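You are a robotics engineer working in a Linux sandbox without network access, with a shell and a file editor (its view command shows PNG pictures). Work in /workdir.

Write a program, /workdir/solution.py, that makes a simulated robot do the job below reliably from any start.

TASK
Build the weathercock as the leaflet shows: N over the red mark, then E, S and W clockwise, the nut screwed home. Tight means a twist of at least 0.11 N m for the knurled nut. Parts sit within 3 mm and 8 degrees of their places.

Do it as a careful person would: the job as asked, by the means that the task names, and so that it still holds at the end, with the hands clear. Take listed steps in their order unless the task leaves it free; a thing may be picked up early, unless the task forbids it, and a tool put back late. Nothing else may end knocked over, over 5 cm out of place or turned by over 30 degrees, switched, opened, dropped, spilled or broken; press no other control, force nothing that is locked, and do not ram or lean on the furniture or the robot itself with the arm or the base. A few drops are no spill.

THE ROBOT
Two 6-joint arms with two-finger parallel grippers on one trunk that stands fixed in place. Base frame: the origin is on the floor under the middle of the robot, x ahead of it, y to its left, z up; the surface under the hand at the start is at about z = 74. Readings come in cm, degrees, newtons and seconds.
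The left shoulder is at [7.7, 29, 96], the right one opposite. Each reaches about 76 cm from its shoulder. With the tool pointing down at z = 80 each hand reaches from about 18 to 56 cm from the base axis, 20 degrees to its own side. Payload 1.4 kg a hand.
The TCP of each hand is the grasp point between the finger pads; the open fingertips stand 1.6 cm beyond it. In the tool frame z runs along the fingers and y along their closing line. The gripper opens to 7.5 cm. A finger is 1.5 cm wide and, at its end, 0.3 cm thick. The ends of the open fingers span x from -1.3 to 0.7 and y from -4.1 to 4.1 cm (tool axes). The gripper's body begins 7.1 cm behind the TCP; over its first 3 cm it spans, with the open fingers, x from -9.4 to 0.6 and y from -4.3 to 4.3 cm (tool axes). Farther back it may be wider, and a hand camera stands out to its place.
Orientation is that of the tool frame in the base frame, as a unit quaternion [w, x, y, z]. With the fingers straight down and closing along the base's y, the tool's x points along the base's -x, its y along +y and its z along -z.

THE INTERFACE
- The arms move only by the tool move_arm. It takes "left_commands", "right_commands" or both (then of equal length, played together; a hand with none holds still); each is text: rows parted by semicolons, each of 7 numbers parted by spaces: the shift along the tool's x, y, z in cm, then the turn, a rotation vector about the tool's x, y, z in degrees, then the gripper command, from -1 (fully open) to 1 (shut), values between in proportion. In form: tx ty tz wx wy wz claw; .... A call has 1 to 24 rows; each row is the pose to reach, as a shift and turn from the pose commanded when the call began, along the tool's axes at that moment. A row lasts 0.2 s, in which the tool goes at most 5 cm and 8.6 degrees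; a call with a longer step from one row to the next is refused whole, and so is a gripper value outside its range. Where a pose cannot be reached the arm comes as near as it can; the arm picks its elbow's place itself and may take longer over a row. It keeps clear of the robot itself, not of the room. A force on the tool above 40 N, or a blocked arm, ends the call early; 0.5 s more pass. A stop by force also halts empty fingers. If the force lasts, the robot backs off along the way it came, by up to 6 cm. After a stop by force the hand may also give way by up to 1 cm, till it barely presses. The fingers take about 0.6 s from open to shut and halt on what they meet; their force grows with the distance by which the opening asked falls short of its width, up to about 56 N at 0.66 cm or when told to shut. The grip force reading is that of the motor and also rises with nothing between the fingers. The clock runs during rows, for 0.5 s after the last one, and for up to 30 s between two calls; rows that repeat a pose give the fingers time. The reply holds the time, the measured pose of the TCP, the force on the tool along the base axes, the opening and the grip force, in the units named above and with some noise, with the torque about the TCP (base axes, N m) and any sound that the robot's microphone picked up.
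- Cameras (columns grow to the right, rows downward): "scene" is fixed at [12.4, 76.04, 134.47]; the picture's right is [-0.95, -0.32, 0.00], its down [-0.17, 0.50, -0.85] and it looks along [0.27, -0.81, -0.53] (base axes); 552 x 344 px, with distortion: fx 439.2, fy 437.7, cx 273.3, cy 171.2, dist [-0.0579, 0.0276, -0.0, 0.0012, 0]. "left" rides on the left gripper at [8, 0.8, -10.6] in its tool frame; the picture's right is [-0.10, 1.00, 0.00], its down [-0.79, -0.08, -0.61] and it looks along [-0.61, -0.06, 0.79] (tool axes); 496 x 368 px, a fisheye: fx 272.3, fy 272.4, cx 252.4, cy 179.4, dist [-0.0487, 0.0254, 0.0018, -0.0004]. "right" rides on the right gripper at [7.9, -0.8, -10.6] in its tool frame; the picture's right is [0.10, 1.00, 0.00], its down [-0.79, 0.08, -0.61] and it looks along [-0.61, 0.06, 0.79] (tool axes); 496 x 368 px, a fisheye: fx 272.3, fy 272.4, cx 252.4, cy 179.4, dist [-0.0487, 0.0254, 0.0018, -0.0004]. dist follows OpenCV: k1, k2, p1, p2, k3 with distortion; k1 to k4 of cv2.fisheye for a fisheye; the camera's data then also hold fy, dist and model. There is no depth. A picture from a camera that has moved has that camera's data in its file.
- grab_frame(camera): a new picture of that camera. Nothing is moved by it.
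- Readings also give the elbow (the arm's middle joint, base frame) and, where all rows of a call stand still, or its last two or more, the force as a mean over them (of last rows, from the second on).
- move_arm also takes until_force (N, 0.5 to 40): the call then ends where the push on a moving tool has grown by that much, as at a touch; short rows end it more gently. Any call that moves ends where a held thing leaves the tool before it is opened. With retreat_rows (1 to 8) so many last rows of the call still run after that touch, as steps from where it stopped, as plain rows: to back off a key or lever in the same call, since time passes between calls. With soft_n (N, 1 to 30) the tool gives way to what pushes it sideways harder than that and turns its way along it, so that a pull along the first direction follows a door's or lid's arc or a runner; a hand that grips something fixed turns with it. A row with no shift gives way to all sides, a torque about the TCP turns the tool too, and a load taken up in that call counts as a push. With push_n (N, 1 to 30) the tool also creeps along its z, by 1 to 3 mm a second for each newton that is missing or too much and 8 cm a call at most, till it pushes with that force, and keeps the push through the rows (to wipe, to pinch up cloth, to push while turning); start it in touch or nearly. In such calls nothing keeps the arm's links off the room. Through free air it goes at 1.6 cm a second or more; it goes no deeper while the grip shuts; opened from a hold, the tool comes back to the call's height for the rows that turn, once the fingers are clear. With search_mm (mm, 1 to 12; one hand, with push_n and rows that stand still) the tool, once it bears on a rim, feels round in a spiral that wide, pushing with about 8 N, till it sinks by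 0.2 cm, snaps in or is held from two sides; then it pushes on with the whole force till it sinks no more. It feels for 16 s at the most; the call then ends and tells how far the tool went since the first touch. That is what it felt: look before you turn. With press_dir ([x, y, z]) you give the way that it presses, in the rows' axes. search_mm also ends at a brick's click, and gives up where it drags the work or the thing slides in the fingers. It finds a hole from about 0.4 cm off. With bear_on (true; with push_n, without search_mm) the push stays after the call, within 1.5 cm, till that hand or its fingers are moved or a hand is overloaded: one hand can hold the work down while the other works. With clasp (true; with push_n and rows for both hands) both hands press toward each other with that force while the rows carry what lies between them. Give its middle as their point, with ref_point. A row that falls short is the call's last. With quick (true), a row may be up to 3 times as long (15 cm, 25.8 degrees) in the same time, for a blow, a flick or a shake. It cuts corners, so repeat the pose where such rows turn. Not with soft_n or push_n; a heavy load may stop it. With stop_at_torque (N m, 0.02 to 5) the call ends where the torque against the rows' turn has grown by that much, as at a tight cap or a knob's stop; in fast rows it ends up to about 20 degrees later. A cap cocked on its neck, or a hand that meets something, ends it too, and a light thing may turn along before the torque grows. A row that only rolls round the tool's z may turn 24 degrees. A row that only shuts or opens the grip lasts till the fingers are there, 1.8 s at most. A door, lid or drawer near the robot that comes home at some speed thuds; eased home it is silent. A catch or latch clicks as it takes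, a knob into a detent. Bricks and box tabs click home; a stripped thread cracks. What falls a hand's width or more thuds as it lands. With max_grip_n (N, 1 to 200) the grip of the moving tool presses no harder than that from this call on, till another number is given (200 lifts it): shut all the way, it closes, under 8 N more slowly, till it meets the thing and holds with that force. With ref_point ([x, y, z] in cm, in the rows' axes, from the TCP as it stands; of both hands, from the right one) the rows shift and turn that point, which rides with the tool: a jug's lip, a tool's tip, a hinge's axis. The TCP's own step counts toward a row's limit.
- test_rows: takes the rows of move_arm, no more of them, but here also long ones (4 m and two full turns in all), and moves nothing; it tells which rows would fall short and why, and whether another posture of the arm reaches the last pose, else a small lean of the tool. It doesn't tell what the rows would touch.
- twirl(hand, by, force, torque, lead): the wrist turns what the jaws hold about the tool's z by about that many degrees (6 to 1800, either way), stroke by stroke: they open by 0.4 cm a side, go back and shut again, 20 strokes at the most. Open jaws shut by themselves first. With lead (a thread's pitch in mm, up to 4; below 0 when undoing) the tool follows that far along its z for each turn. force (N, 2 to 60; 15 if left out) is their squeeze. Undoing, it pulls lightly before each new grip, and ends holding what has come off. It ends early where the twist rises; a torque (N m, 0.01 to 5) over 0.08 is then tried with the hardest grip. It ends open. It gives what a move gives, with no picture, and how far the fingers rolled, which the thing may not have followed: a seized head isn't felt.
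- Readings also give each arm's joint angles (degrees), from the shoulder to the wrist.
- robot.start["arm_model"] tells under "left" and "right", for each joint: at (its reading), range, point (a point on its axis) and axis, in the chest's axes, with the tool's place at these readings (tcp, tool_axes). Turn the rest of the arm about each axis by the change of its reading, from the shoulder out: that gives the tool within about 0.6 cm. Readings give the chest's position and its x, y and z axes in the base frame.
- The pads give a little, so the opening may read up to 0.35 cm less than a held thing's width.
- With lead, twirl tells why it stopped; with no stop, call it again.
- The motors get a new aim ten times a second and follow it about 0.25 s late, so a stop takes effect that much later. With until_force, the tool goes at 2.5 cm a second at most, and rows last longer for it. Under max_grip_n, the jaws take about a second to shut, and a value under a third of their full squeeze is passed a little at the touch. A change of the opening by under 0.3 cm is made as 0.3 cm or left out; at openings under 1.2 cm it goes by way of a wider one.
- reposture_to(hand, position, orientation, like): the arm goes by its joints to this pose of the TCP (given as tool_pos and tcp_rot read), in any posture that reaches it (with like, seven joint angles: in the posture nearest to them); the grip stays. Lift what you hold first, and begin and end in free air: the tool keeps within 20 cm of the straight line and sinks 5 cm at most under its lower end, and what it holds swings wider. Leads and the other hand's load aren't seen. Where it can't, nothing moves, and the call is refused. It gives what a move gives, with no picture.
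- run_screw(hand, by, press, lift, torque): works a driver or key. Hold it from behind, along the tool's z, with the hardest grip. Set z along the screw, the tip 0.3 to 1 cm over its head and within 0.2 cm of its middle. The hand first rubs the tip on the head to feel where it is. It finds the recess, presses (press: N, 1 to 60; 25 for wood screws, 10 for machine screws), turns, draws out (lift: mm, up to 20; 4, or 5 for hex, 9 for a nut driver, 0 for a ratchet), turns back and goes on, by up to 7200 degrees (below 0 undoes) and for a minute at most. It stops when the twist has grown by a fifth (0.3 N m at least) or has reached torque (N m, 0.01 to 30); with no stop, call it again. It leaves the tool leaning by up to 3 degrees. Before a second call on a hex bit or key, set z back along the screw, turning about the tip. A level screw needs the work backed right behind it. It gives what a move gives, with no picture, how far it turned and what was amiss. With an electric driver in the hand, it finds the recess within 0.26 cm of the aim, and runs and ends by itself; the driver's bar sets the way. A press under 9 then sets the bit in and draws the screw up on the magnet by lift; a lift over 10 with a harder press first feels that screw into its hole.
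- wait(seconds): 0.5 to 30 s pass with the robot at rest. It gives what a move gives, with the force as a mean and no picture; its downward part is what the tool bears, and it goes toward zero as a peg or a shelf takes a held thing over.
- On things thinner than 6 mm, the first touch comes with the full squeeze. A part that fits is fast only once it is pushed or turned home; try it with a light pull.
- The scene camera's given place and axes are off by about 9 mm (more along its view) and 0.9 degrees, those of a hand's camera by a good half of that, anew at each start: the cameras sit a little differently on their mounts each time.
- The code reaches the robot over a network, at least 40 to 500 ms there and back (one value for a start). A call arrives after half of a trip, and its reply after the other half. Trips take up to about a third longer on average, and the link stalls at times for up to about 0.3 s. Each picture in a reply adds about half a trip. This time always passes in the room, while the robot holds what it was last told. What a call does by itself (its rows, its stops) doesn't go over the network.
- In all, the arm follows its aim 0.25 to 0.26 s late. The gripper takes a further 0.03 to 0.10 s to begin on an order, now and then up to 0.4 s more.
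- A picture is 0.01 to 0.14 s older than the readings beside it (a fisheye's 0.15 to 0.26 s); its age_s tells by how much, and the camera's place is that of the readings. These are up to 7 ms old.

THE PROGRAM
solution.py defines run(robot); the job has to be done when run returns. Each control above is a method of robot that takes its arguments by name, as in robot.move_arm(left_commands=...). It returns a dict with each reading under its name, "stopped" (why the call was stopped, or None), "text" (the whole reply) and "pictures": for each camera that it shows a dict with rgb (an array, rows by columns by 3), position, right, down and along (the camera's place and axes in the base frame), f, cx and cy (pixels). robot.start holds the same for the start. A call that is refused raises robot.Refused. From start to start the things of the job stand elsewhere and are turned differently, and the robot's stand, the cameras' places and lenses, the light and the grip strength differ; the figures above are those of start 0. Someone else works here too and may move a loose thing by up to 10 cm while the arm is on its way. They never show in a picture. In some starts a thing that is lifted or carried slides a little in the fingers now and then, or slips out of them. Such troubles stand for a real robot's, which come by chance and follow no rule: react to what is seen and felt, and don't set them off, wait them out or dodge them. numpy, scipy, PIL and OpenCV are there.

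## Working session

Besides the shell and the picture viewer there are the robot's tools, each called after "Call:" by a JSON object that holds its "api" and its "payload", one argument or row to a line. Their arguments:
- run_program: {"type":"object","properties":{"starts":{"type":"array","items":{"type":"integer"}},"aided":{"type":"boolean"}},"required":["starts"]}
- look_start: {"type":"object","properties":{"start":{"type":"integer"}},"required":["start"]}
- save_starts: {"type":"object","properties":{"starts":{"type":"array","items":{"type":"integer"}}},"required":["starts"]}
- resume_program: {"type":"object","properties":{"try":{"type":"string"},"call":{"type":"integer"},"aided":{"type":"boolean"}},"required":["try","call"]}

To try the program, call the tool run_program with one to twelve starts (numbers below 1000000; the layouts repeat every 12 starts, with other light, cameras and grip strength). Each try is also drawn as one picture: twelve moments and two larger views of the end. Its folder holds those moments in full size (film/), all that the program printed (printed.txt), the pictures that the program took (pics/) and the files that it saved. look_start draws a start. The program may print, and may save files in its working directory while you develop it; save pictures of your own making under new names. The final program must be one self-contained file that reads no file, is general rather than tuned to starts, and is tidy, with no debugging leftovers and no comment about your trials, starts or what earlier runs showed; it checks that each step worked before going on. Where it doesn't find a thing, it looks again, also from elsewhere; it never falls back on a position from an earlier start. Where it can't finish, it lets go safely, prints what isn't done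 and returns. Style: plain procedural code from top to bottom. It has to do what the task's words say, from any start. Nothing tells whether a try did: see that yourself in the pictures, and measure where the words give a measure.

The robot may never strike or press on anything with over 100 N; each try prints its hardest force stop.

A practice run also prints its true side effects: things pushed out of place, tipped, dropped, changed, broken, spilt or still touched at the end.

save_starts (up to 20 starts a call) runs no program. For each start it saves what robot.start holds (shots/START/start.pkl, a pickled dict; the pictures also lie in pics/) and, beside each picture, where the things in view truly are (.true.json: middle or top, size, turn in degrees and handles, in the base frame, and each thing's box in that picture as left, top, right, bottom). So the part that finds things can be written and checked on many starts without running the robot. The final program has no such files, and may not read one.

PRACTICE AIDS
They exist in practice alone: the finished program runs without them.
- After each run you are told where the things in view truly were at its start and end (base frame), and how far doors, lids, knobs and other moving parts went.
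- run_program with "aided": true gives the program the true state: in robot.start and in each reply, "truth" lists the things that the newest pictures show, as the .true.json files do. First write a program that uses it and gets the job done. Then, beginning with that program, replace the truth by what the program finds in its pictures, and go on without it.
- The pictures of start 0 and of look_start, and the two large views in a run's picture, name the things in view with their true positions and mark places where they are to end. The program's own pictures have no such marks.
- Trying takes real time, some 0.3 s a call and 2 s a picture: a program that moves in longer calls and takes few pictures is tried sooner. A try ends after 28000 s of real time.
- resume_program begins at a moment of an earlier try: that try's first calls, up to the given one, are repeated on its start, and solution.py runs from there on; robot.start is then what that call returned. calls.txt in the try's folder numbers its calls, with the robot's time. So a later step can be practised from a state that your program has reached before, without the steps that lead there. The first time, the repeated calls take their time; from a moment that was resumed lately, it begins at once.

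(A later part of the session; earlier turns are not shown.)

```bash
cd /workdir && cat src/g_paths.py src/d_shapes.py; cat t26.py; cat t48.py; cat t16.py
```

```text
# ---------------------------------------------------------------- keeping clear

PARKED = np.array([-35.0, -15, 110, 60, 90, 0])
FOLDED = np.array([-15.0, 130, 20])
SWEEP = np.radians([65, 70, 52, 28, 22, 14])
MARGIN = 2.5
chance = np.random.default_rng(1)


def held_by(hand):
    return next((thing for thing in things.values() if thing["hand"] == hand), None)


def padded(shape):
    """A shape that stands for one with a centimetre more all round."""
    return {**shape, "planes": shape["planes"] - (0, 0, 0, 1), "skin": skin(shape), "radius": shape["radius"] + 1}


def bulk_of(thing):
    """The shape to keep clear of; the cockerel tips easily, so it is given more room."""
    return padded(thing["shape"]) if thing["name"] == "cockerel" else thing["shape"]


def bulk_of_arm(hand):
    """The shapes, with their poses, of an arm that stands still."""
    return [(padded(shape), pose) for shape, pose in robot_pieces({hand: arms[hand]["stance"]})]


def obstacles_for(hand):
    """The shapes, with their poses, that an arm has to keep clear of."""
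    return ([(bulk_of(thing), place_of(thing)) for thing in things.values() if thing["hand"] != hand]
            + [(TRUNK, np.eye(4))] + bulk_of_arm(OTHER[hand]))


def load_of(hand):
    """The shape that a hand holds, with its pose in the tool's frame, or None."""
    held = held_by(hand)
    return held and (held["shape"], held["pose"])


def separation(movers, obstacles, enough=8.0):
    """The least distance between two lists of shapes with their poses, as far as it is less than enough."""
    middles = np.array([carry(pose, shape["middle"]) for shape, pose in obstacles])
    radii = np.array([shape["radius"] for shape, _ in obstacles])
    for mover in movers:
        apart = length(middles - carry(mover[1], mover[0]["middle"])) - radii - mover[0]["radius"]
        for k in np.flatnonzero(apart < enough):
            (small, small_pose), (large, large_pose) = sorted([mover, obstacles[k]], key=lambda item: item[0]["radius"])
            pose = inverse(large_pose) @ small_pose
            if outside(large, carry(pose, small["middle"][None]))[0] < enough + small["radius"]:
                enough = min(enough, outside(large, carry(pose, skin(small))).min())
    return enough


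def height_of(shape, pose):
    """How far a shape's lowest corner is above the table."""
    return (shape["corners"] @ pose[2, :3]).min() + pose[2, 3] - TABLE


def clearance(hand, q, obstacles, gap=None, load=None, floor=True):
    """How far the arm at readings q, with its load (shape and pose in the tool's frame), is from touching."""
    frames = arms[hand]["stand"] @ chain(hand, q + arms[hand]["offset"])
    movers = [(gripper(arms[hand]["gap"] if gap is None else gap), frames[6])]
    movers += [(load[0], frames[6] @ load[1])] if load else []
    least = separation(movers, [(LINKS[1], frames[1])], min(height_of(*mover) for mover in movers) if floor else 8.0)
    return separation(movers + [(LINKS[k], frames[k]) for k in (2, 3)], obstacles, min(least, 8.0))


def find_path(hand, goal, margin):
    """Corners of a clear way through the joints to the goal, or None. Near its ends it may pass closer to things."""
    start, obstacles, load = arms[hand]["q"], obstacles_for(hand), load_of(hand)
    ends = [(q, clearance(hand, q, obstacles, load=load) - 0.2) for q in (start, goal)]

    def free(a, b, enough=None):
        span, done = abs(b - a) @ SWEEP, 0.0
        while done < span:
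            q = a + (b - a) * done / span
            needed = min(room + 0.08 * abs(q - end) @ SWEEP for end, room in ends) if enough is None else enough
            spare = clearance(hand, q, obstacles, load=load) - min(margin, needed)
            if spare < 0:
                return False
            done += 1.5 * spare + 1.5
        return True

    def straightened(path):
        corners = [0]
        while corners[-1] < len(path) - 1:
            first = corners[-1]
            corners.append(next(k for k in range(len(path) - 1, first, -1) if k == first + 1 or free(path[first], path[k])))
        return [path[k] for k in corners]

    if free(start, goal):
        return [start, goal]
    trees = [[[start]], [[goal]]]
    for (tree, (end, room)), height in itertools.product(zip(trees, ends), (4, 9, 15)):
        q = readings_for(hand, shift(0, 0, height) @ true_chain(hand, end)[6])
        if joint_room(hand, q) > 2 and free(q, tree[-1][-1], room):
            tree.append(tree[-1] + [q])
    for out, back in itertools.product(*trees):
        if free(out[-1], back[-1]):
            return straightened(out + back[::-1])
    for attempt in range(1500):
        own, other = trees[attempt % 2], trees[1 - attempt % 2]
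        wish = start + (goal - start) * chance.random()
        wish[1:4] += (FOLDED - wish[1:4]) * max(0.0, chance.uniform(-0.5, 1))
        wish += chance.normal(size=6) * (8 + attempt / 15)
        branch = min(own, key=lambda path: abs(path[-1] - wish) @ SWEEP)
        q = branch[-1] + (wish - branch[-1]) * min(1, chance.uniform(8, 32) / (abs(wish - branch[-1]) @ SWEEP))
        if joint_room(hand, q) > 2 and free(q, branch[-1]):
            own.append(branch + [q])
            meeting = min(other, key=lambda path: abs(path[-1] - q) @ SWEEP)
            if free(q, meeting[-1]):
                return straightened((own[-1] + meeting[::-1])[::1 - 2 * (attempt % 2)])
    return None


def run_along(hand, corners):
    """Runs along a way through the joints, slowly at its corners and near things."""
    take_stance(hand, np.zeros(6))
    obstacles, path = obstacles_for(hand), [corners[0]]
    for a, b in zip(corners, corners[1:]):
        span, done = max(1.2 * abs(b - a).max(), abs(b - a) @ SWEEP), 0.0
        while done < span:
            room = max(0.0, clearance(hand, path[-1], obstacles, load=load_of(hand)))
            done = min(span, done + min(8.0, 0.8 + 1.5 * room, 0.8 + 0.7 * done, 0.5 + 0.45 * (span - done)))
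            path.append(a + (b - a) * done / span)
    follow(hand, path)
    learn_bias(hand, 0.6)


def travel(hand, goal):
    """Takes the arm to the joint readings by a clear way, sending the other arm off first if it is in the way."""
    hindered = clearance(hand, goal, bulk_of_arm(OTHER[hand]), floor=False) < MARGIN
    corners = None if hindered else find_path(hand, goal, MARGIN)
    if corners is None and goal is not PARKED:
        park(OTHER[hand])
    corners = corners or find_path(hand, goal, MARGIN) or find_path(hand, goal, MARGIN / 2)
    if corners is None:
        raise Failed("no clear way for the %s arm" % hand)
    run_along(hand, corners)


def approach(hand, pose, opening):
    """Takes the empty hand to a pose, where it is to have that opening; on the way it is as narrow as it can be."""
    if opening < arms[hand]["opening"]:
        grip(hand, opening)
    travel(hand, readings_for(hand, pose))
    if opening > arms[hand]["opening"]:
        grip(hand, opening)


def park(hand):
    if abs(arms[hand]["q"] - PARKED).max() > 3:
        travel(hand, PARKED)


# ---------------------------------------------------------------- shapes, each a set of convex pieces

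def block(xs, ys, zs):
    return np.array(list(itertools.product(xs, ys, zs)), float)


def lathe(*profile, sides=24):
    """Corners of a body turned about z; the profile is pairs of radius and height."""
    angles = (np.arange(sides) + 0.5) * 2 * math.pi / sides
    return np.array([(r * math.cos(a), r * math.sin(a), z) for r, z in profile for a in angles])


def square(*profile):
    """Corners of a body with a square section; the profile is pairs of width and height."""
    return lathe(*[(width / math.sqrt(2), z) for width, z in profile], sides=4)


def plate(thickness, *outline):
    """Corners of an upright plate with an outline in x and z."""
    return np.array([(x, y, z) for x, z in outline for y in (-thickness / 2, thickness / 2)])


def ball(radius, height):
    most = math.asin(height / 2 / radius)
    return lathe(*[(radius * math.cos(a), height / 2 + radius * math.sin(a)) for a in np.linspace(-most, most, 9)],
                 sides=20)


def strokes(*lines):
    """The plates of a letter at the end of a compass arm; its lines have square ends and bevelled corners."""
    plates = []
    for line in lines:
        points = np.array(line, float) + (6.7, 0.8)
        along = 0.27 * unit(np.diff(points, axis=0))
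        points[[0, -1]] += -along[0], along[-1]
        across = np.vstack([along, along[-1]])[:, ::-1] * (1, -1)
        plates += [plate(0.42, a + own, a - own, b + own, b - own, b + following, b - following)
                   for a, b, own, following in zip(points, points[1:], across, across[1:])]
    return plates


def convex(corners):
    """The planes of a convex hull, and its edges with the normals of the faces that meet there."""
    hull = ConvexHull(corners)
    faces, edges = hull.equations, []
    for face, (triangle, neighbours) in enumerate(zip(hull.simplices, hull.neighbors)):
        for k, other in enumerate(neighbours):
            if other > face and faces[face, :3] @ faces[other, :3] < 0.9999:
                edges.append(np.r_[corners[np.delete(triangle, k)], faces[[face, other], :3]])
    return faces[np.unique(faces.round(4), axis=0, return_index=True)[1]], np.array(edges)


def make_shape(**pieces):
    """A shape from lists of convex pieces, one list for each material."""
    corners = [piece for group in pieces.values() for piece in group]
    planes, edges = zip(*map(convex, corners))
    every = np.vstack(corners)
    middle = (every.min(0) + every.max(0)) / 2
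    return {"pieces": corners, "corners": every, "middle": middle, "radius": length(every - middle).max(),
            "material": np.array([material for material, group in pieces.items() for _ in group]),
            "planes": np.vstack(planes), "first": np.cumsum([0] + [len(group) for group in planes[:-1]]),
            "edges": np.vstack(edges), "edge piece": np.repeat(np.arange(len(edges)), [len(group) for group in edges])}


def bore(width, *heights, sides=16):
    """The dark mouths of a hole along z."""
    radius = width / 2 * (math.sqrt(2) if sides == 4 else 1)
    return [lathe((radius, z - 0.02), (radius, z + 0.02), sides=sides) for z in heights]


def outside(shape, points):
    """About how far points, in the shape's frame, lie outside it."""
    beyond = shape["planes"][:, :3] @ points.T + shape["planes"][:, 3:]
    return np.maximum.reduceat(beyond, shape["first"]).min(0)


def skin(shape):
    """Points spread over the shape's surface."""
    if "skin" not in shape:
        step, points = np.clip(shape["radius"] / 20, 0.3, 1.0), []
        for piece in shape["pieces"]:
            for a, b, c in piece[ConvexHull(piece).simplices]:
                count = math.ceil(1.5 * max(length(a - b), length(b - c), length(c - a)) / step)
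                u, v = np.array(np.triu_indices(count + 1))[:, :, None] / count
                points.append(a * u + b * (v - u) + c * (1 - v))
        points = np.vstack(points)
        shape["skin"] = points[np.unique((points / step).round(), axis=0, return_index=True)[1]]
    return shape["skin"]


SOCKET_OUT = 3.08
LETTERS = {"N": [[(-1.1, -1.5), (-1.1, 1.5), (1.1, -1.5), (1.1, 1.5)]],
           "E": [[(1.1, 1.5), (-1.1, 1.5), (-1.1, -1.5), (1.1, -1.5)], [(-1.1, 0), (0.55, 0)]],
           "S": [[(1.1, 1.15), (0.66, 1.5), (-0.66, 1.5), (-1.1, 1.15), (-1.1, 0.45), (-0.66, 0), (0.66, 0),
                  (1.1, -0.45), (1.1, -1.15), (0.66, -1.5), (-0.66, -1.5), (-1.1, -1.15)]],
           "W": [[(-1.35, 1.5), (-0.67, -1.5), (0, 0.75), (0.67, -1.5), (1.35, 1.5)]]}
SHAPES = {
    "foot": make_shape(
        black=[lathe((7.5, 0), (7.5, 1.1), sides=40), lathe((2.45, 1.1), (1.45, 2.4))],
        steel=[square((1.1, 2.4), (1.1, 9.4), (0.7, 10.0)), lathe((0.365, 9.9), (0.365, 17.3), sides=12),
               lathe((0.315, 17.3), (0.315, 19.2), (0.03, 19.6), sides=12)],
        red=[np.array([(x, y, z) for x, y in ((-7.2, 0), (-5.9, 1.15), (-5.9, -1.15)) for z in (0.7, 1.13)])]),
    "large ball": make_shape(copper=[ball(2.67, 4.6)], hole=bore(1.6, 0, 4.6)),
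    "hub": make_shape(
        gold=[lathe((4.3, 0), (4.3, 1.6), sides=32), lathe((1.3, 1.6), (1.3, 3.0))],
        hole=bore(1.13, 0, 3.0, sides=4) + [carry(turn("z", a) @ shift(SOCKET_OUT), bore(0.98, 1.6, sides=4)[0])
                                           for a in (0, 90, 180, 270)]),
    "small ball": make_shape(copper=[ball(1.87, 3.2)], hole=bore(0.8, 0, 3.2)),
    "ring": make_shape(steel=[lathe((1.2, 0), (1.2, 0.78))], white=[lathe((1.2, 0.78), (1.2, 0.8))], hole=bore(0.8, 0, 0.8)),
    "arrow": make_shape(
        black=[lathe((1.2, 0), (1.2, 2.4))] + [block((s * 1.15, s * 7.4), (-0.275, 0.275), (0.925, 1.475)) for s in (-1, 1)],
        gold=[plate(0.4, (6.8, 0.08), (6.8, 2.32), (10.2, 1.2))]
        + [plate(0.4, (-5.15, 1.2), (-6.2, z), (-10.2, z), (-9.2, 1.2)) for z in (0, 2.4)],
        hole=bore(0.8, 0, 2.4)),
    "nut": make_shape(gold=[lathe((1.4, 0), (1.4, 1.2))], hole=bore(0.8, 0, 1.2)),
    "cockerel": make_shape(
        copper=[lathe((1.56, 0), (1.56, 1.8), (0.58, 2.45))] + [plate(1.0, *part) for part in (
            [(-0.5, 2.4), (0.5, 2.4), (1.0, 3.7), (-1.0, 3.7)],
            [(-1.0, 3.65), (1.0, 3.6), (2.0, 4.05), (2.75, 4.7), (3.0, 5.5), (3.1, 6.8), (0.4, 6.85), (-1.2, 6.6), (-3.0, 4.9)],
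            [(1.3, 6.8), (3.1, 6.8), (3.7, 7.6), (3.7, 8.8), (2.9, 9.4), (2.1, 8.5)],
            [(2.1, 8.5), (3.4, 9.0), (3.2, 10.0), (2.4, 10.25), (1.8, 9.7)],
            [(3.6, 8.4), (4.35, 8.6), (3.6, 8.85)],
            [(-1.0, 6.6), (-1.55, 7.9), (-2.4, 8.8), (-3.4, 9.0), (-4.4, 8.5), (-5.2, 7.4), (-5.65, 5.8), (-3.5, 4.2),
             (-2.9, 4.9)])],
        hole=bore(0.8, 0)),
    "rack": make_shape(wood=[block((-10, 10), (-3.3, 0.7), (0, 2.4)), block((-10, 10), (2.3, 3.3), (0, 2.9)),
                             block((-10, 10), (0.7, 2.3), (0, 0.6))]),
    "leaflet": make_shape(white=[plate(43, (0, 0.3), (18, 26.6), (18.3, 26.4), (0.4, 0))],
                          stand=[plate(30, (3, 0), (12, 13), (19, 0))]),
    "unknown": make_shape(white=[block((17, 100), (-70, 70), (0, 11)), block((44, 100), (-25, 35), (0, 19.7)),
                                 plate(70, (69, 0), (88, 27), (100, 0))]),
}
for letter, lines in LETTERS.items():
    SHAPES[letter] = make_shape(
        black=[square((1.6, 0), (1.6, 1.6)), square((0.8, -1.6), (1.0, -1.4), (1.0, 0)),
               block((0.8, 5.55), (-0.275, 0.275), (0.525, 1.075))],
        gold=strokes(*lines))

FINGER = [block((-0.45, 0.62), (0, 0.22), [1.58]), block((-1.8, 0.6), (0, 0.45), [0]),
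          block((-4.7, 0.55), (0.1, 1.5), [-3]),
          np.vstack([block([-9.3], (0.2, 2.3), [-5.2]), block((-9.3, 0.5), (0.2, 2.4), (-5.5, -6.9))])]
PALM = [block((-9.7, 0.9), (-4.6, 4.6), (-8.9, -5.9)), block((-9.7, -7), (-3.5, 3.5), (-11.3, -8.6)),
        lathe((3.4, -8.6), (3.4, -20), sides=8) - (4.4, 0, 0), block((-1.5, 8), (-1.2, 1.2), (-13.2, -11.6)),
        carry(shift(8.8, 0, -12.3) @ turn("y", -37.5), block((-1.5, 1.5), (-2.4, 2.4), (-1.5, 1.15)))]
PALM_SHAPE = make_shape(black=PALM)
LINKS = {1: make_shape(black=[lathe((4.2, -3), (4.2, 30), sides=8)]),
         2: make_shape(black=[block((-9.5, 3.5), (-3.5, 3.5), (-3.5, 6)), block((-9.5, -2.5), (-3.5, 3.5), (6, 27.5))]),
         3: make_shape(black=[block((-9, 3.5), (-3.5, 3.5), (-2, 10.9))])}
TRUNK = make_shape(black=[block((-10, 17), (-46.5, 46.5), (81, 87.5)), lathe((5, 87), (5, 150), sides=8) - (5, 0, 0),
                          block((-12, 10), (-9, 9), (132, 155))])
grippers = {}


def finger_pieces(gap):
    return [(np.vstack(FINGER[k:k + 2]) + (0, gap / 2, 0)) * (1, s, 1) for k in range(3) for s in (-1, 1)]


def fingers_shape(gap):
    return make_shape(black=finger_pieces(gap)[:4])


def gripper(gap):
    """The gripper's shape in the tool's frame."""
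    gap = round(max(0.0, gap) * 20) / 20
    if gap not in grippers:
        grippers[gap] = make_shape(black=PALM + finger_pieces(gap))
    return grippers[gap]


from dbg import *
def restore(path):
    n,A,T=pickle.load(open('runs/'+path+'.pkl','rb'))
    for h in HANDS: arms[h].update(A[h])
    things.clear(); things.update({k:{'on':None,**t,'shape':SHAPES[k]} for k,t in T.items()})
if __name__=='__main__':
  restore('028_start10/cp_898')
  L=pickle.load(open('runs/028_start10/log.pkl','rb'))
  for e in L:
    if e['n'] in (902,903):
        base=chain('left',e['aims']['left'])[6]
        for row in e['kw']['left_commands'].split(';'):
            r=np.array(row.split(),float); q=joints_of('left',base@twist(r[:6]))-arms['left']['bias']
            c=things['cockerel']; T=true_chain('left',q)[6]
            print(e['n'],q.round(0),T[:3,3],'%.2f'%clearance('left',q,[(c['shape'],c['pose'])],2.4,floor=False),end=' | ' if 0 else '\n')
  print(c['pose'][:3,3],arms['left']['bias'], arms['left']['flex'])
import pickle,sys,numpy as np
np.set_printoptions(precision=2,suppress=True,linewidth=200)
run,a,b=sys.argv[1],int(sys.argv[2]),int(sys.argv[3])
L=pickle.load(open(f'runs/{run}/log.pkl','rb'))
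for e in L:
    if a<=e['n']<=b:
        r=e['reply']; kw=e['kw']
        h='left' if 'left_commands' in kw else 'right' if 'right_commands' in kw else None
        if not h: print(e['n'],e['call'],kw); continue
        rows=np.array([[float(x) for x in row.split()] for row in kw[h+'_commands'].split(';')])
        st=np.diff(np.vstack([np.zeros(7),rows]),axis=0)
        print(e['n'],h,'t',r['time'],'rows',len(rows),'pos',r[h+'_tool_pos'],'gap',r[h+'_finger_gap'],'gf',r[h+'_gripper_force'],'F',r[h+'_contact_force'],r['stopped'] and r['stopped'][:40],{k:v for k,v in r.items() if 'sound' in k or 'heard' in k})
        if len(sys.argv)>4:
            print('    step cm',np.linalg.norm(st[:,:3],axis=1)); print('    step deg',np.linalg.norm(st[:,3:6],axis=1))
from dbg import *
import sys
V=load(f'runs/{sys.argv[1]}/views.pkl'); name=sys.argv[2]; idx=eval(sys.argv[3]); half=float(sys.argv[4]) if len(sys.argv)>4 else 7
off=eval(sys.argv[5]) if len(sys.argv)>5 else (0,0,0)
idx=[i if i<0 else next(k for k,v in enumerate(V) if v['n']>=i) for i in idx]
shots(V,idx,name,half=half,size=620,cols=min(3,len(idx)),names=[name]+sys.argv[6:],offset=off)
```

```bash
cd /workdir && cat src/b_motion.py src/m_nut.py; grep -n "CHECKPOINT\|Trouble\|cockerel" runs/032_start40/printed.txt | tail -50
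```

```text
# ---------------------------------------------------------------- moving

FRICTION = np.array([(0.29, 0.17, 0.1, 0.31, 0.42, 0.34), (0, 0.085, 0.07, 0.24, 0.4, 0)])
STIFFNESS = np.array([1.4, 1.4, 1.4, 0.175, 0.175, 0.175])
BACKLASH = 0.16
WIDEST = 7.5
link = {}


def take_stance(hand, play):
    """Notes how the arm stands now; pictures share that note till the arm moves again."""
    arm = arms[hand]
    arm["stance"] = {"q": arm["q"], "gap": arm["gap"], "play": play, "frames": true_chain(hand, arm["q"], play)}


def read(reply, hand):
    """Takes an arm's readings out of a reply; the tool's position refines the rounded joint angles.

    The first joint has backlash: the arm's swing follows its motor only once that is taken up.
    """
    arm = arms[hand]
    q = np.array(reply[hand + "_joint angles"], float)[[0, 1, 3, 4, 5, 6]]
    frames = chain(hand, q)
    moves = jacobian(hand, frames, frames[6, :3, 3])[:3]
    miss = np.array(reply[hand + "_tool_pos"]) - frames[6, :3, 3]
    q += moves.T @ np.linalg.solve(moves @ moves.T + 0.01 * np.eye(3), miss)
    arm["motor"] = q.copy()
    q[0] = np.clip(arm.get("swing", q[0]), q[0] - BACKLASH, q[0] + BACKLASH)
    arm.update(q=q, swing=q[0], gap=reply[hand + "_finger_gap"], reply=reply)
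    take_stance(hand, arm["stance"]["play"] if "stance" in arm else np.zeros(6))


def connect(robot):
    link["robot"] = robot
    take_as_stated(robot.start)
    for hand, arm in arms.items():
        read(robot.start, hand)
        arm.update(aim=arm["q"].copy(), way=np.zeros(6), bias=np.zeros(6), opening=WIDEST)


def tool(hand):
    """Where the tool truly is."""
    return arms[hand]["stance"]["frames"][6]


def send(hand, aims, **options):
    """Plays a list of joint aims as rows."""
    arm = arms[hand]
    poses = [chain(hand, arm["aim"])[6]]
    steps = []
    for before, after in zip([arm["aim"]] + aims, aims):
        distance, angle = gap_between(poses[-1], chain(hand, after)[6])
        count = max(1, math.ceil(max(distance / 4.2, angle / 7.5)))
        for k in range(1, count + 1):
            steps.append(before + (after - before) * k / count)
            poses.append(chain(hand, steps[-1])[6])
    claw = 1 - 2 * arm["opening"] / WIDEST
    for first in range(0, len(steps), 24):
        rows = [np.r_[untwist(inverse(poses[first]) @ pose), claw] for pose in poses[first + 1:first + 25]]
        text = "; ".join(" ".join("%.4f" % value for value in row) for row in rows)
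        try:
            reply = link["robot"].move_arm(**{hand + "_commands": text}, **options)
        except link["robot"].Refused as refusal:
            raise Failed("a move of the %s arm was refused (%s)" % (hand, refusal))
        read(reply, hand)
        arm["aim"] = steps[first + len(rows) - 1]
        if reply["stopped"] or any("out of reach" in key for key in reply):
            arm.update(aim=arm["motor"].copy(), way=np.zeros(6))
            raise Failed("the %s arm did not get there (%s)" % (hand, reply["stopped"] or "out of reach"))


def friction(hand, q):
    """How far a joint's aim has to lead before it moves; that grows with the weight on it."""
    return FRICTION[0] + FRICTION[1] * abs(weight_torque(hand, q))


def follow(hand, path, push=0.0):
    """Runs through joint readings, each joint's aim leading by its friction in the way that it goes, and by push."""
    arm = arms[hand]
    here, way, lead, aims = arm["q"].copy(), arm["way"].copy(), arm["bias"] + push, []
    for q in path:
        moving = abs(q - here) > 0.025
        way = np.where(moving, np.sign(q - here), way)
        if not aims and (way != arm["way"]).any():
            aims.append(here + lead + 0.8 * friction(hand, here) * way)
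        if moving[0] and way[0] * (here[0] - arm["swing"]) < 0:
            arm["swing"] = here[0]
        here = np.where(moving, q, here)
        aims.append(q + lead + friction(hand, q) * way)
    aims = [np.clip(aim, LOW + 0.3, HIGH - 0.3) for aim in aims]
    for aim in aims:
        aim[2] = max(aim[2], STRAIGHT + 3)
    arm["way"] = way
    send(hand, aims + aims[-1:])


def relax(hand):
    """Lets the arm stay where it is without pressing on anything."""
    follow(hand, [arms[hand]["q"]])


def push_down(hand, point, force):
    """How far the joints' aims have to lead to press a point of the hand straight down with so many newtons."""
    return -0.01 * force * np.degrees(jacobian(hand, arms[hand]["stance"]["frames"], point)[2]) / STIFFNESS


def learn_bias(hand, share=1.0):
    """In free air, what the joints lag beyond their friction is a bias of the motors."""
    arm = arms[hand]
    arm["bias"] += share * (arm["aim"] - arm["q"] - friction(hand, arm["q"]) * arm["way"] - arm["bias"])


def eased(count):
    """Shares of a move that starts and ends gently."""
    return (1 - np.cos(math.pi * np.arange(1, count + 1) / count)) / 2


def between(start, end, share):
    return start @ twist(untwist(inverse(start) @ end) * share)


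def glide(hand, pose, speed=6.0):
    """Moves the tool to a pose in a straight line, at about so many cm a second."""
    distance, angle = gap_between(tool(hand), pose)
    count = 1 + math.ceil(5 * max(distance, angle / 4) / speed)
    follow(hand, [readings_for(hand, between(tool(hand), pose, share)) for share in eased(count)])


def grip(hand, opening, force=200):
    """Opens or shuts the fingers, pressing with so many newtons at most; gives their gap."""
    arm = arms[hand]
    arm["opening"] = opening
    send(hand, [arm["aim"]] * 3, max_grip_n=force)
    return arm["gap"]


def miss_of(pose, goal):
    """The shift and the turn, in base axes, that take a pose to the goal."""
    return np.r_[goal[:3, 3] - pose[:3, 3], untwist(goal @ inverse(pose))[3:]]


def nudge(hand, point, move):
    """Shifts and turns a point of the hand a little, by one step of the aims in which few joints turn back."""
    arm, slack = arms[hand], np.repeat((0.02, 0.4), 3)
    moves = jacobian(hand, arm["stance"]["frames"], point) / slack[:, None]
    risk = (0.14 * length(moves.T)) ** 2
    trials = [(way, *optimize.nnls(np.vstack([moves * way, 0.7 * np.eye(6)]), np.r_[move / slack, np.zeros(6)]))
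              for way in np.array(list(itertools.product((-1, 1), repeat=6)))]
    way, steps, _ = min(trials, key=lambda trial: trial[2] ** 2 + risk @ (trial[0] != arm["way"]))
    aim = arm["aim"] + way * (steps + 0.8 * friction(hand, arm["q"]) * abs(way - arm["way"]))
    arm["way"] = way
    send(hand, [np.clip(aim, LOW + 0.3, HIGH - 0.3)] * 2)


def settle(hand, pose, within):
    """Creeps up on a pose; where something is in the way, the arm is left without pressing on it."""
    for _ in range(4):
        miss = miss_of(tool(hand), pose)
        if length(miss[:3]) < within and length(miss[3:]) < 1.5:
            return
        nudge(hand, tool(hand)[:3, 3], miss)
    relax(hand)


# ---------------------------------------------------------------- screwing the nut home

NUT_HOME, NUT_OPENING, NUT_SQUEEZE, NUT_TWIST = 16.55, 4.6, 22, 0.2


def nut_tool(azimuth):
    """The tool's pose with its pads on the nut. It leans, because it cannot reach over the spindle upright."""
    return tool_pose(carry(place_of(things["nut"]), (0, 0, 0.65)), azimuth, 55) @ shift(-0.05, 0, -0.7)


def widest_stroke(hand):
    """The azimuths, clockwise, of the widest arc that the hand can make round the nut."""
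    obstacles = [(thing["shape"], place_of(thing)) for thing in things.values()]

    def is_free(azimuth):
        q = rough_readings(hand, nut_tool(azimuth))
        return joint_room(hand, q) > 14 and clearance(hand, q, obstacles, NUT_OPENING) > 0.4

    return max([list(run) for free, run in itertools.groupby(range(150, -151, -10), is_free) if free] + [[]], key=len)


def swing(hand, azimuth):
    """Swings the hand round the nut; gives the twist that it reads there, against a clockwise turn."""
    start = heading(tool(hand)[:3, 2])
    shares = eased(2 + math.ceil(abs(azimuth - start) / 8))
    follow(hand, [readings_for(hand, nut_tool(start + (azimuth - start) * share)) for share in shares])
    return arms[hand]["reply"][hand + "_torque"][2]


def follow_nut(views):
    """Fits the weathercock to the views; gives the nut's height over the table."""
    nut = things["nut"]
    fit([loosen(nut, (0.01, 0.01, 0.1), 0)] + weathercock(), views, things.values(), (18, 8, 4, 3))
    say("nut", "%.2f s%.2f" % (nut["pose"][2, 3], nut["support"]), truth("nut"), truth("foot"))  # DBG
    if nut["support"] < 0.4:
        raise Failed("the nut is not where it was")
    return nut["pose"][2, 3]


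def turn_nut(hand, arc, idle):
    """One stroke, step by step, which ends where the nut is tight; gives the twist that held there, else 0.

    Idle holds, for each step, the twists read while nothing resisted; these come from the joints' friction.
    """
    settle(hand, nut_tool(arc[0]), 0.2)
    if not 2.3 < grip(hand, 0.0, NUT_SQUEEZE) < 3.0:
        raise Failed("the fingers missed the nut")
    held = 0.0
    for azimuth in arc[1:]:
        read_twist, usual = swing(hand, azimuth), np.median(idle[azimuth])
        link.setdefault("tw", []).append(round(100 * (read_twist - usual)))  # DBG
        if read_twist - usual > NUT_TWIST:
            held = np.mean([link["robot"].wait(seconds=0.5)[hand + "_torque"][2] for _ in range(3)]) - usual
            if held > NUT_TWIST:
                break
        else:
            idle[azimuth].append(read_twist)
    say("stroke", link.pop("tw"), held)  # DBG
    grip(hand, NUT_OPENING)
    return held * (held > NUT_TWIST)


def screw_home():
    """Turns the nut till it is seen at the end of its thread and is felt to be tight."""
    hand, arc = max(((hand, widest_stroke(hand)) for hand in HANDS), key=lambda item: len(item[1]))
    if len(arc) < 5:
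        raise Failed("no hand can swing round the nut")
    middle = arc[len(arc) // 2]
    park(OTHER[hand])
    approach(hand, nut_tool(middle) @ shift(0, 0, -BACK_OFF), NUT_OPENING)
    follow_nut([look(hand)])
    glide(hand, nut_tool(middle), 3.0)
    swing(hand, arc[0])
    idle = {azimuth: [swing(hand, azimuth)] for azimuth in arc[1:]}
    heights, held = [], 0.0
    while True:
        views = [look(hand)]
        swing(hand, arc[0])
        learn_bias(hand, 0.5)
        heights.append(follow_nut(views + [look(hand)]))
        near_home = heights[-1] < NUT_HOME + 0.35
        if held and near_home:
            break
        if len(heights) > 5 and heights[-6] - heights[-1] < 0.03:
            raise Failed("the nut jams or does not get tight")
        held = turn_nut(hand, arc if near_home else arc[:-1:3] + arc[-1:], idle)
    swing(hand, middle)
    glide(hand, tool(hand) @ shift(0, 0, -BACK_OFF), 4.0)
    things["nut"]["tight"] = True
    print("The nut is home; it held a twist of %.2f N m." % held)


300:CHECKPOINT cockerel 1068 cpu 314 rss 192/289
301:  [1068] cockerel r rest(base 28,10) t60 az89 p5.2 c4.2 r44 > r rest(base 28,10) t29 az90 p5.2 c0.0 r41 > r rest(base 38,-21) t29 az-54 p5.2 c0.0 r44 > l rest(base 38,-21) t61 az-54 p5.2 c0.0 r39 > l seat t60 az-68 p5.2 c0.0 r29
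303:Trouble: the right arm did not get there (stopped in row 4 (right hand): the held thing left the tool; the commanded pose is now the measured one).
304:CHECKPOINT trouble 1071 cpu 318 rss 192/289
308:  [1153] found cockerel [47.94  9.29 75.12] 3.24  up [ 0.03  0.99 -0.13] T[48.6, 7.9, 75.1] y116 t98
309:CHECKPOINT surveyed 1153 cpu 333 rss 179/299
310:  [1153] cockerel
311:Trouble: the hands cannot handle the cockerel where it lies.
312:CHECKPOINT trouble 1153 cpu 335 rss 201/299
316:  [1232] known cockerel 2.57
317:CHECKPOINT surveyed 1232 cpu 345 rss 178/299
318:  [1232] cockerel
319:Trouble: the hands cannot handle the cockerel where it lies.
320:CHECKPOINT trouble 1232 cpu 346 rss 201/299
324:  [1312] known cockerel 2.56
325:CHECKPOINT surveyed 1312 cpu 357 rss 180/299
326:  [1312] cockerel
327:Trouble: the hands cannot handle the cockerel where it lies.
328:CHECKPOINT trouble 1312 cpu 358 rss 202/299
332:  [1393] known cockerel 2.57
333:CHECKPOINT surveyed 1393 cpu 369 rss 182/301
334:  [1393] cockerel
335:Trouble: the hands cannot handle the cockerel where it lies.
336:CHECKPOINT trouble 1393 cpu 370 rss 204/301
340:  [1473] known cockerel 2.57
341:CHECKPOINT surveyed 1473 cpu 381 rss 184/303
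342:  [1473] cockerel
343:Trouble: the hands cannot handle the cockerel where it lies.
344:CHECKPOINT trouble 1473 cpu 382 rss 205/303
348:  [1550] known cockerel 2.54
349:CHECKPOINT surveyed 1550 cpu 392 rss 184/303
350:  [1550] cockerel
351:Trouble: the hands cannot handle the cockerel where it lies.
352:CHECKPOINT trouble 1550 cpu 394 rss 206/303
356:  [1631] known cockerel 2.59
357:CHECKPOINT surveyed 1631 cpu 408 rss 186/303
358:  [1631] cockerel
359:Trouble: the hands cannot handle the cockerel where it lies.
360:CHECKPOINT trouble 1631 cpu 409 rss 208/303
364:  [1713] known cockerel 2.53
365:CHECKPOINT surveyed 1713 cpu 421 rss 187/303
366:  [1713] cockerel
367:Trouble: the hands cannot handle the cockerel where it lies.
368:CHECKPOINT trouble 1713 cpu 422 rss 209/303
372:  [1793] known cockerel 2.57
373:CHECKPOINT surveyed 1793 cpu 433 rss 189/308
374:  [1793] cockerel
375:Trouble: the hands cannot handle the cockerel where it lies.
376:CHECKPOINT trouble 1793 cpu 434 rss 211/308
377:Not done: cockerel.
```

```bash
cd /workdir && cat src/i_finding.py; ls runs/032_start40 runs/032_start40/film | head -80
```

```text
# ---------------------------------------------------------------- finding things on the table

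COLOURS = {"table": ((-0.01, -0.01, 0), (0.05, 0.06, 0.25)), "shadow": ((-0.07, -0.09, -0.6), (0.05, 0.06, 0.4)),
           "black": ((0.12, 0.07, -1.0), (0.05, 0.06, 0.35)), "gold": ((0.3, 0.95, -0.1), (0.12, 0.28, 0.45)),
           "copper": ((0.66, 0.53, -0.8), (0.15, 0.15, 0.5)), "white": ((0.1, 0.12, 0.5), (0.05, 0.06, 0.18)),
           "red": ((1.0, 0.18, -0.5), (0.2, 0.12, 0.3)), "wood": ((0.21, 0.33, 0.3), (0.07, 0.08, 0.3))}
LAYERS = np.array([0.3, 0.8, 1.4, 2.1, 3.0, 4.2, 6.0, 8.0])
CELL = 3 * MAP_STEP
PLAINLY_THERE = 1.2
UNDERSIDES = {"base": (0, 0, -1), "back": (0, -1, 0), "front": (0, 1, 0), "end": (-1, 0, 0)}
YAWS = {"leaflet": range(-30, 31, 3), "hub": range(0, 88, 22)}
PARTS = ["large ball", "hub", "N", "E", "S", "W", "small ball", "ring", "arrow", "nut", "cockerel"]
TIPPING = ("large ball", "small ball", "arrow", "cockerel")
ROUND = ("large ball", "small ball", "ring", "nut")


def rest_pose(name, underside):
    """How a thing lies on the table with that side down, its middle over the origin."""
    shape = SHAPES[name]
    faces = ConvexHull(shape["corners"]).equations
    face = max(faces, key=lambda face: face[:3] @ UNDERSIDES[underside] / -(face[:3] @ shape["middle"] + face[3]))
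    pose = np.eye(4)
    pose[:3, :3] = Rotation.align_vectors([(0, 0, -1)], [face[:3]])[0].as_matrix()
    pose[:3, 3] = *-carry(pose, shape["middle"])[:2], TABLE - face[3]
    return pose


def materials_of(view, colours):
    """For an array of a view's colours how likely each material is, judged against the colour of the table."""
    tint = np.log((colours + 12) / (view["table"] + 12)) @ np.array([(1, -1, 0), (0, 1, -1), (0, 1, 0)]).T
    odds = np.stack([(1 + (((tint - mean) / spread) ** 2).sum(-1) / 6) ** -5 for mean, spread in COLOURS.values()], -1)
    return (odds / (odds.sum(-1, keepdims=True) + 0.001)).astype(np.float32)


def material_cells(views):
    """How surely each cell above the table holds each material: bare table speaks against it, other things less so."""
    places, votes = map_points(np.dstack(np.meshgrid(*(np.arange(1, size, 3) for size in MAP_SIZE)))), 0
    for view in views:
        likely, layers = materials_of(view, cv2.GaussianBlur(view["rgb"].astype(np.float32), (0, 0), 0.6)), []
        near = (30 / length(places - view["camera"][:3, 3])).astype(np.float32) ** 3
        for height in LAYERS:
            pixels, good = (grid[1::3, 1::3] for grid in map_pixels(view, TABLE + height))
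            layers.append(sample(likely, pixels) * (good * near)[..., None])
        votes = votes + np.array(layers)
    total = votes.sum(3, keepdims=True)
    against = 0.75 * votes[..., :2].sum(3, keepdims=True) + 0.25 * total + 0.05
    return votes / (against + 0.75 * votes)


def rub_out(cells, thing):
    """Takes a thing that is known out of the cells."""
    layer, row, column = np.nonzero(cells[..., 2:].max(3) > 0.15)
    points = map_points(np.c_[column, row] * 3 + 1) + np.outer(LAYERS[layer], (0, 0, 1))
    points = carry(inverse(place_of(thing)), points)
    near = np.flatnonzero(length(points - thing["shape"]["middle"]) < thing["shape"]["radius"] + 1)
    near = near[outside(thing["shape"], points[near]) < 0.5]
    cells[layer[near], row[near], column[near]] = 0


def probes(name, rest):
    """Points in and just outside a resting thing, each with its layer, its material's number and its weight."""
    shape = SHAPES[name]
    corners = carry(rest, shape["corners"])
    layers = chance.choice(np.flatnonzero(LAYERS < corners[:, 2].max() - TABLE + 1), 12000)
    points = np.c_[chance.uniform(corners.min(0)[:2] - 1.5, corners.max(0)[:2] + 1.5, (12000, 2)), TABLE + LAYERS[layers]]
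    beyond = np.maximum.reduceat(shape["planes"][:, :3] @ carry(inverse(rest), points).T + shape["planes"][:, 3:], shape["first"])
    chosen, weights, kinds = [], [], []
    for kind in sorted(set(shape["material"]) & set(COLOURS)):
        own = beyond[shape["material"] == kind].min(0)
        for group, weight in ((own < 0.05, 1), ((beyond.min(0) > 0.4) & (own < 1.2), -0.7)):
            members = np.flatnonzero(group)[:120]
            chosen += list(members)
            weights += [weight / len(members) for _ in members]
            kinds += [list(COLOURS).index(kind)] * len(members)
    return points[chosen, :2], layers[chosen], np.array(kinds), np.array(weights) / len(set(kinds))


def likely_poses(name, undersides, cells, count=4):
    """The poses on the table in which a thing best explains the cells, with their scores."""
    found = []
    for underside in undersides:
        rest = rest_pose(name, underside)
        points, layers, kinds, weights = probes(name, rest)
        inner = np.flatnonzero((weights > 0) & (kinds == np.bincount(kinds[weights > 0]).argmax()))
        anchor = inner[length(points[inner]).argmin()]
        seeds = np.argwhere(cells[layers[anchor], :, :, kinds[anchor]] > 0.35)
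        seeds = seeds[::1 + len(seeds) // 2500]
        for yaw in [0] if name in ROUND and underside == "base" else YAWS.get(name, range(0, 360, 6)):
            spots = seeds[:, None] + np.rint((points - points[anchor]) @ turn("z", yaw)[:2, :2].T / CELL).astype(int)
            rows, columns = np.clip(spots, 0, np.subtract(cells.shape[1:3], 1)).transpose(2, 0, 1)
            scores = cells[layers, rows, columns, kinds] @ weights
            for k in np.argsort(-scores)[:40]:
                found.append((scores[k], shift(*map_points(seeds[k, ::-1] * 3 + 1, 0)) @ turn("z", yaw)
                              @ shift(*-points[anchor]) @ rest))
    best = []
    for score, pose in sorted(found, key=lambda item: -item[0])[:600]:
        if len(best) < count and all(differ(pose, other, 1.5, 21) for _, other in best):
            best.append((score, pose))
    return best


def share_seen(view, points, scene):
    """The share of points that a view shows with nothing in front."""
    eye = view["camera"][:3, 3]
    return np.mean(in_picture(view, project(view, points), 15) & (first_hits(scene, eye, points)[0] > 0.99))


def sample_points(thing):
    points = skin(thing["shape"])
    return carry(place_of(thing), points[::1 + len(points) // 25])


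def best_views(thing, views, count=8):
    others, points = [other for other in things.values() if other["name"] != thing["name"]], sample_points(thing)
    return sorted(views, key=lambda view: length(view["camera"][:3, 3] - points.mean(0))
                  / (0.01 + share_seen(view, points, scene_of(view, others))))[:count]


def on_table(thing, shifts=0.5, yaw=6.0):
    """Lets a fit move the thing as it might lie on the table, or as it might lean on something there."""
    rise, tilt = (0.4, 10) if thing.get("leans") else (0.03, 0.8 / thing["shape"]["radius"])
    return loosen(thing, (shifts, shifts, rise), (tilt, tilt, yaw))


def likeness(thing, views):
    """How well the pictures show the thing's brightest material just where it should be, from -1 to 1.

    Where too little of that is in sight, the support of its outline stands in.
    """
    kind = next(kind for kind in ("red", "gold", "copper", "white", "wood") if kind in thing["shape"]["material"])
    others = [other for other in things.values() if other["name"] != thing["name"]]
    corners = np.vstack([piece for piece, made in zip(thing["shape"]["pieces"], thing["shape"]["material"]) if made == kind])
    expected, seen = [], []
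    for view in views:
        eye, pose = view["camera"][:3, 3], thing_pose(thing, view["stances"])
        box = project(view, carry(pose, corners))
        step = max(1, np.ptp(box, axis=0).max() / 50)
        pixels = np.dstack(np.meshgrid(*(np.arange(low - 3 * step, high + 3 * step, step) for low, high in zip(box.min(0), box.max(0)))))
        ends = carry(view["camera"], to_rays(view["lens"], pixels).reshape(-1, 3) * length(carry(pose, corners.mean(0)) - eye))
        own, made = first_hits([(thing["shape"], pose)], eye, ends)
        other, other_made = first_hits(scene_of(view, others), eye, ends)
        valid = in_picture(view, pixels).ravel() & (other > np.minimum(own, 1.05)) & (made != "steel")
        valid &= (other_made != kind) | (own < other)
        expected.append(cv2.GaussianBlur((made == kind).reshape(pixels.shape[:2]).astype(float), (0, 0), 0.6).ravel()[valid])
        seen.append(materials_of(view, sample(view["rgb"], pixels))[..., list(COLOURS).index(kind)].ravel()[valid])
    expected, seen = np.concatenate(expected), np.concatenate(seen)
    if min(expected.sum(), (1 - expected).sum()) < 20:
        return thing["support"]
    return np.corrcoef(expected, seen + 0.02 * chance.normal(size=len(seen)))[0, 1]


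def is_lost(thing):
    return place_of(thing)[2, 3] < 0


def lose(name):
    """Notes that a thing's place is not known."""
    things[name] = new_thing(name, shift(0, 0, -1000))


def worth(thing, views):
    """How well a thing that was just fitted to the views suits them."""
    return thing["support"] + 2 * likeness(thing, views)


def is_there(thing, views):
    """Whether a thing that was just fitted to the views plainly shows in them, by its outline or by its colours."""
    return thing["support"] > 0.62 or worth(thing, views) > PLAINLY_THERE


def find(names, cells, views, fallen):
    """Finds those of some things of like build that are lost, the surest first; fallen ones may lie in more ways."""
    undersides = ["back", "front", "base"] if names[0] in LETTERS or fallen and names[0] in TIPPING else ["base"]
    undersides += ["end"] * (fallen and names[0] in LETTERS)
    names, found = [name for name in names if is_lost(things[name]) and not things[name]["on"]], []
    for name in names:
        for score, pose in likely_poses(name, undersides, cells, 2 + 2 * len(names) + len(undersides) // 2 + 6 * fallen):
            for leans in (False, True)[:1 + (fallen and name in PARTS)]:
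                thing = on_table({**new_thing(name, pose), "leans": leans}, 0.3 + SHAPES[name]["radius"] / 15)
                chosen = best_views(thing, views)
                fit([thing], chosen, things.values(), (24, 12, 6, 3) if name == "leaflet" else (8, 4, 3), play=False)
                found.append((score + worth(thing, chosen) - 0.2 * leans, thing))
    link["cands"] = found  # DBG
    for score, thing in sorted(found, key=lambda item: -item[0]):
        middles = [carry(other["pose"], other["pivot"]) for other in [thing] + [things[name] for name in names]]
        if is_lost(things[thing["name"]]) and length(np.array(middles[1:]) - middles[0]).min() > 1.5 and score > PLAINLY_THERE:
            things[thing["name"]] = thing
            rub_out(cells, thing)
            say("found", thing["name"], middles[0], "%.2f" % score, "leans" * thing["leans"], "up", thing["pose"][2, :3], truth_all(thing["name"]))  # DBG


def survey(views, fallen=False):
    """Makes sure of the things that are known, and looks for the others."""
    cells = material_cells(views)
    for name, thing in list(things.items()):
        if not is_lost(thing) and not thing["on"]:
            chosen = best_views(thing, views)
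            fit([on_table(thing, 0.2, 3)], chosen, things.values(), play=False)
            say("known", name, "%.2f" % worth(thing, chosen))  # DBG
            if not is_there(thing, chosen):
                lose(name)
    for thing in things.values():
        rub_out(cells, thing)
    for name in ("foot", "leaflet", "rack", "hub", "arrow", "cockerel", "large ball", "small ball", "letters", "nut", "ring"):
        find(list(LETTERS) if name == "letters" else [name], cells, views, fallen)


runs/032_start40:
calls.txt
cp_1052.pkl
cp_1068.pkl
cp_1071.pkl
cp_1153.pkl
cp_1232.pkl
cp_1312.pkl
cp_1393.pkl
cp_1473.pkl
cp_1550.pkl
cp_1631.pkl
cp_1713.pkl
cp_174.pkl
cp_1793.pkl
cp_185.pkl
cp_219.pkl
cp_230.pkl
cp_260.pkl
cp_271.pkl
cp_281.pkl
cp_299.pkl
cp_321.pkl
cp_331.pkl
cp_341.pkl
cp_359.pkl
cp_445.pkl
cp_459.pkl
cp_482.pkl
cp_495.pkl
cp_524.pkl
cp_535.pkl
cp_545.pkl
cp_559.pkl
cp_569.pkl
cp_580.pkl
cp_607.pkl
cp_618.pkl
cp_650.pkl
cp_665.pkl
cp_689.pkl
cp_699.pkl
cp_726.pkl
cp_741.pkl
cp_765.pkl
cp_82.pkl
cp_86.pkl
film
film.png
log.pkl
pics
printed.txt
solution.py
views.pkl

runs/032_start40/film:
00_0s.png
01_80s.png
02_183s.png
03_410s.png
04_848s.png
05_1172s.png
06_1787s.png
07_2439s.png
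08_3174s.png
09_3716s.png
10_4339s.png
11_4824s.png
```

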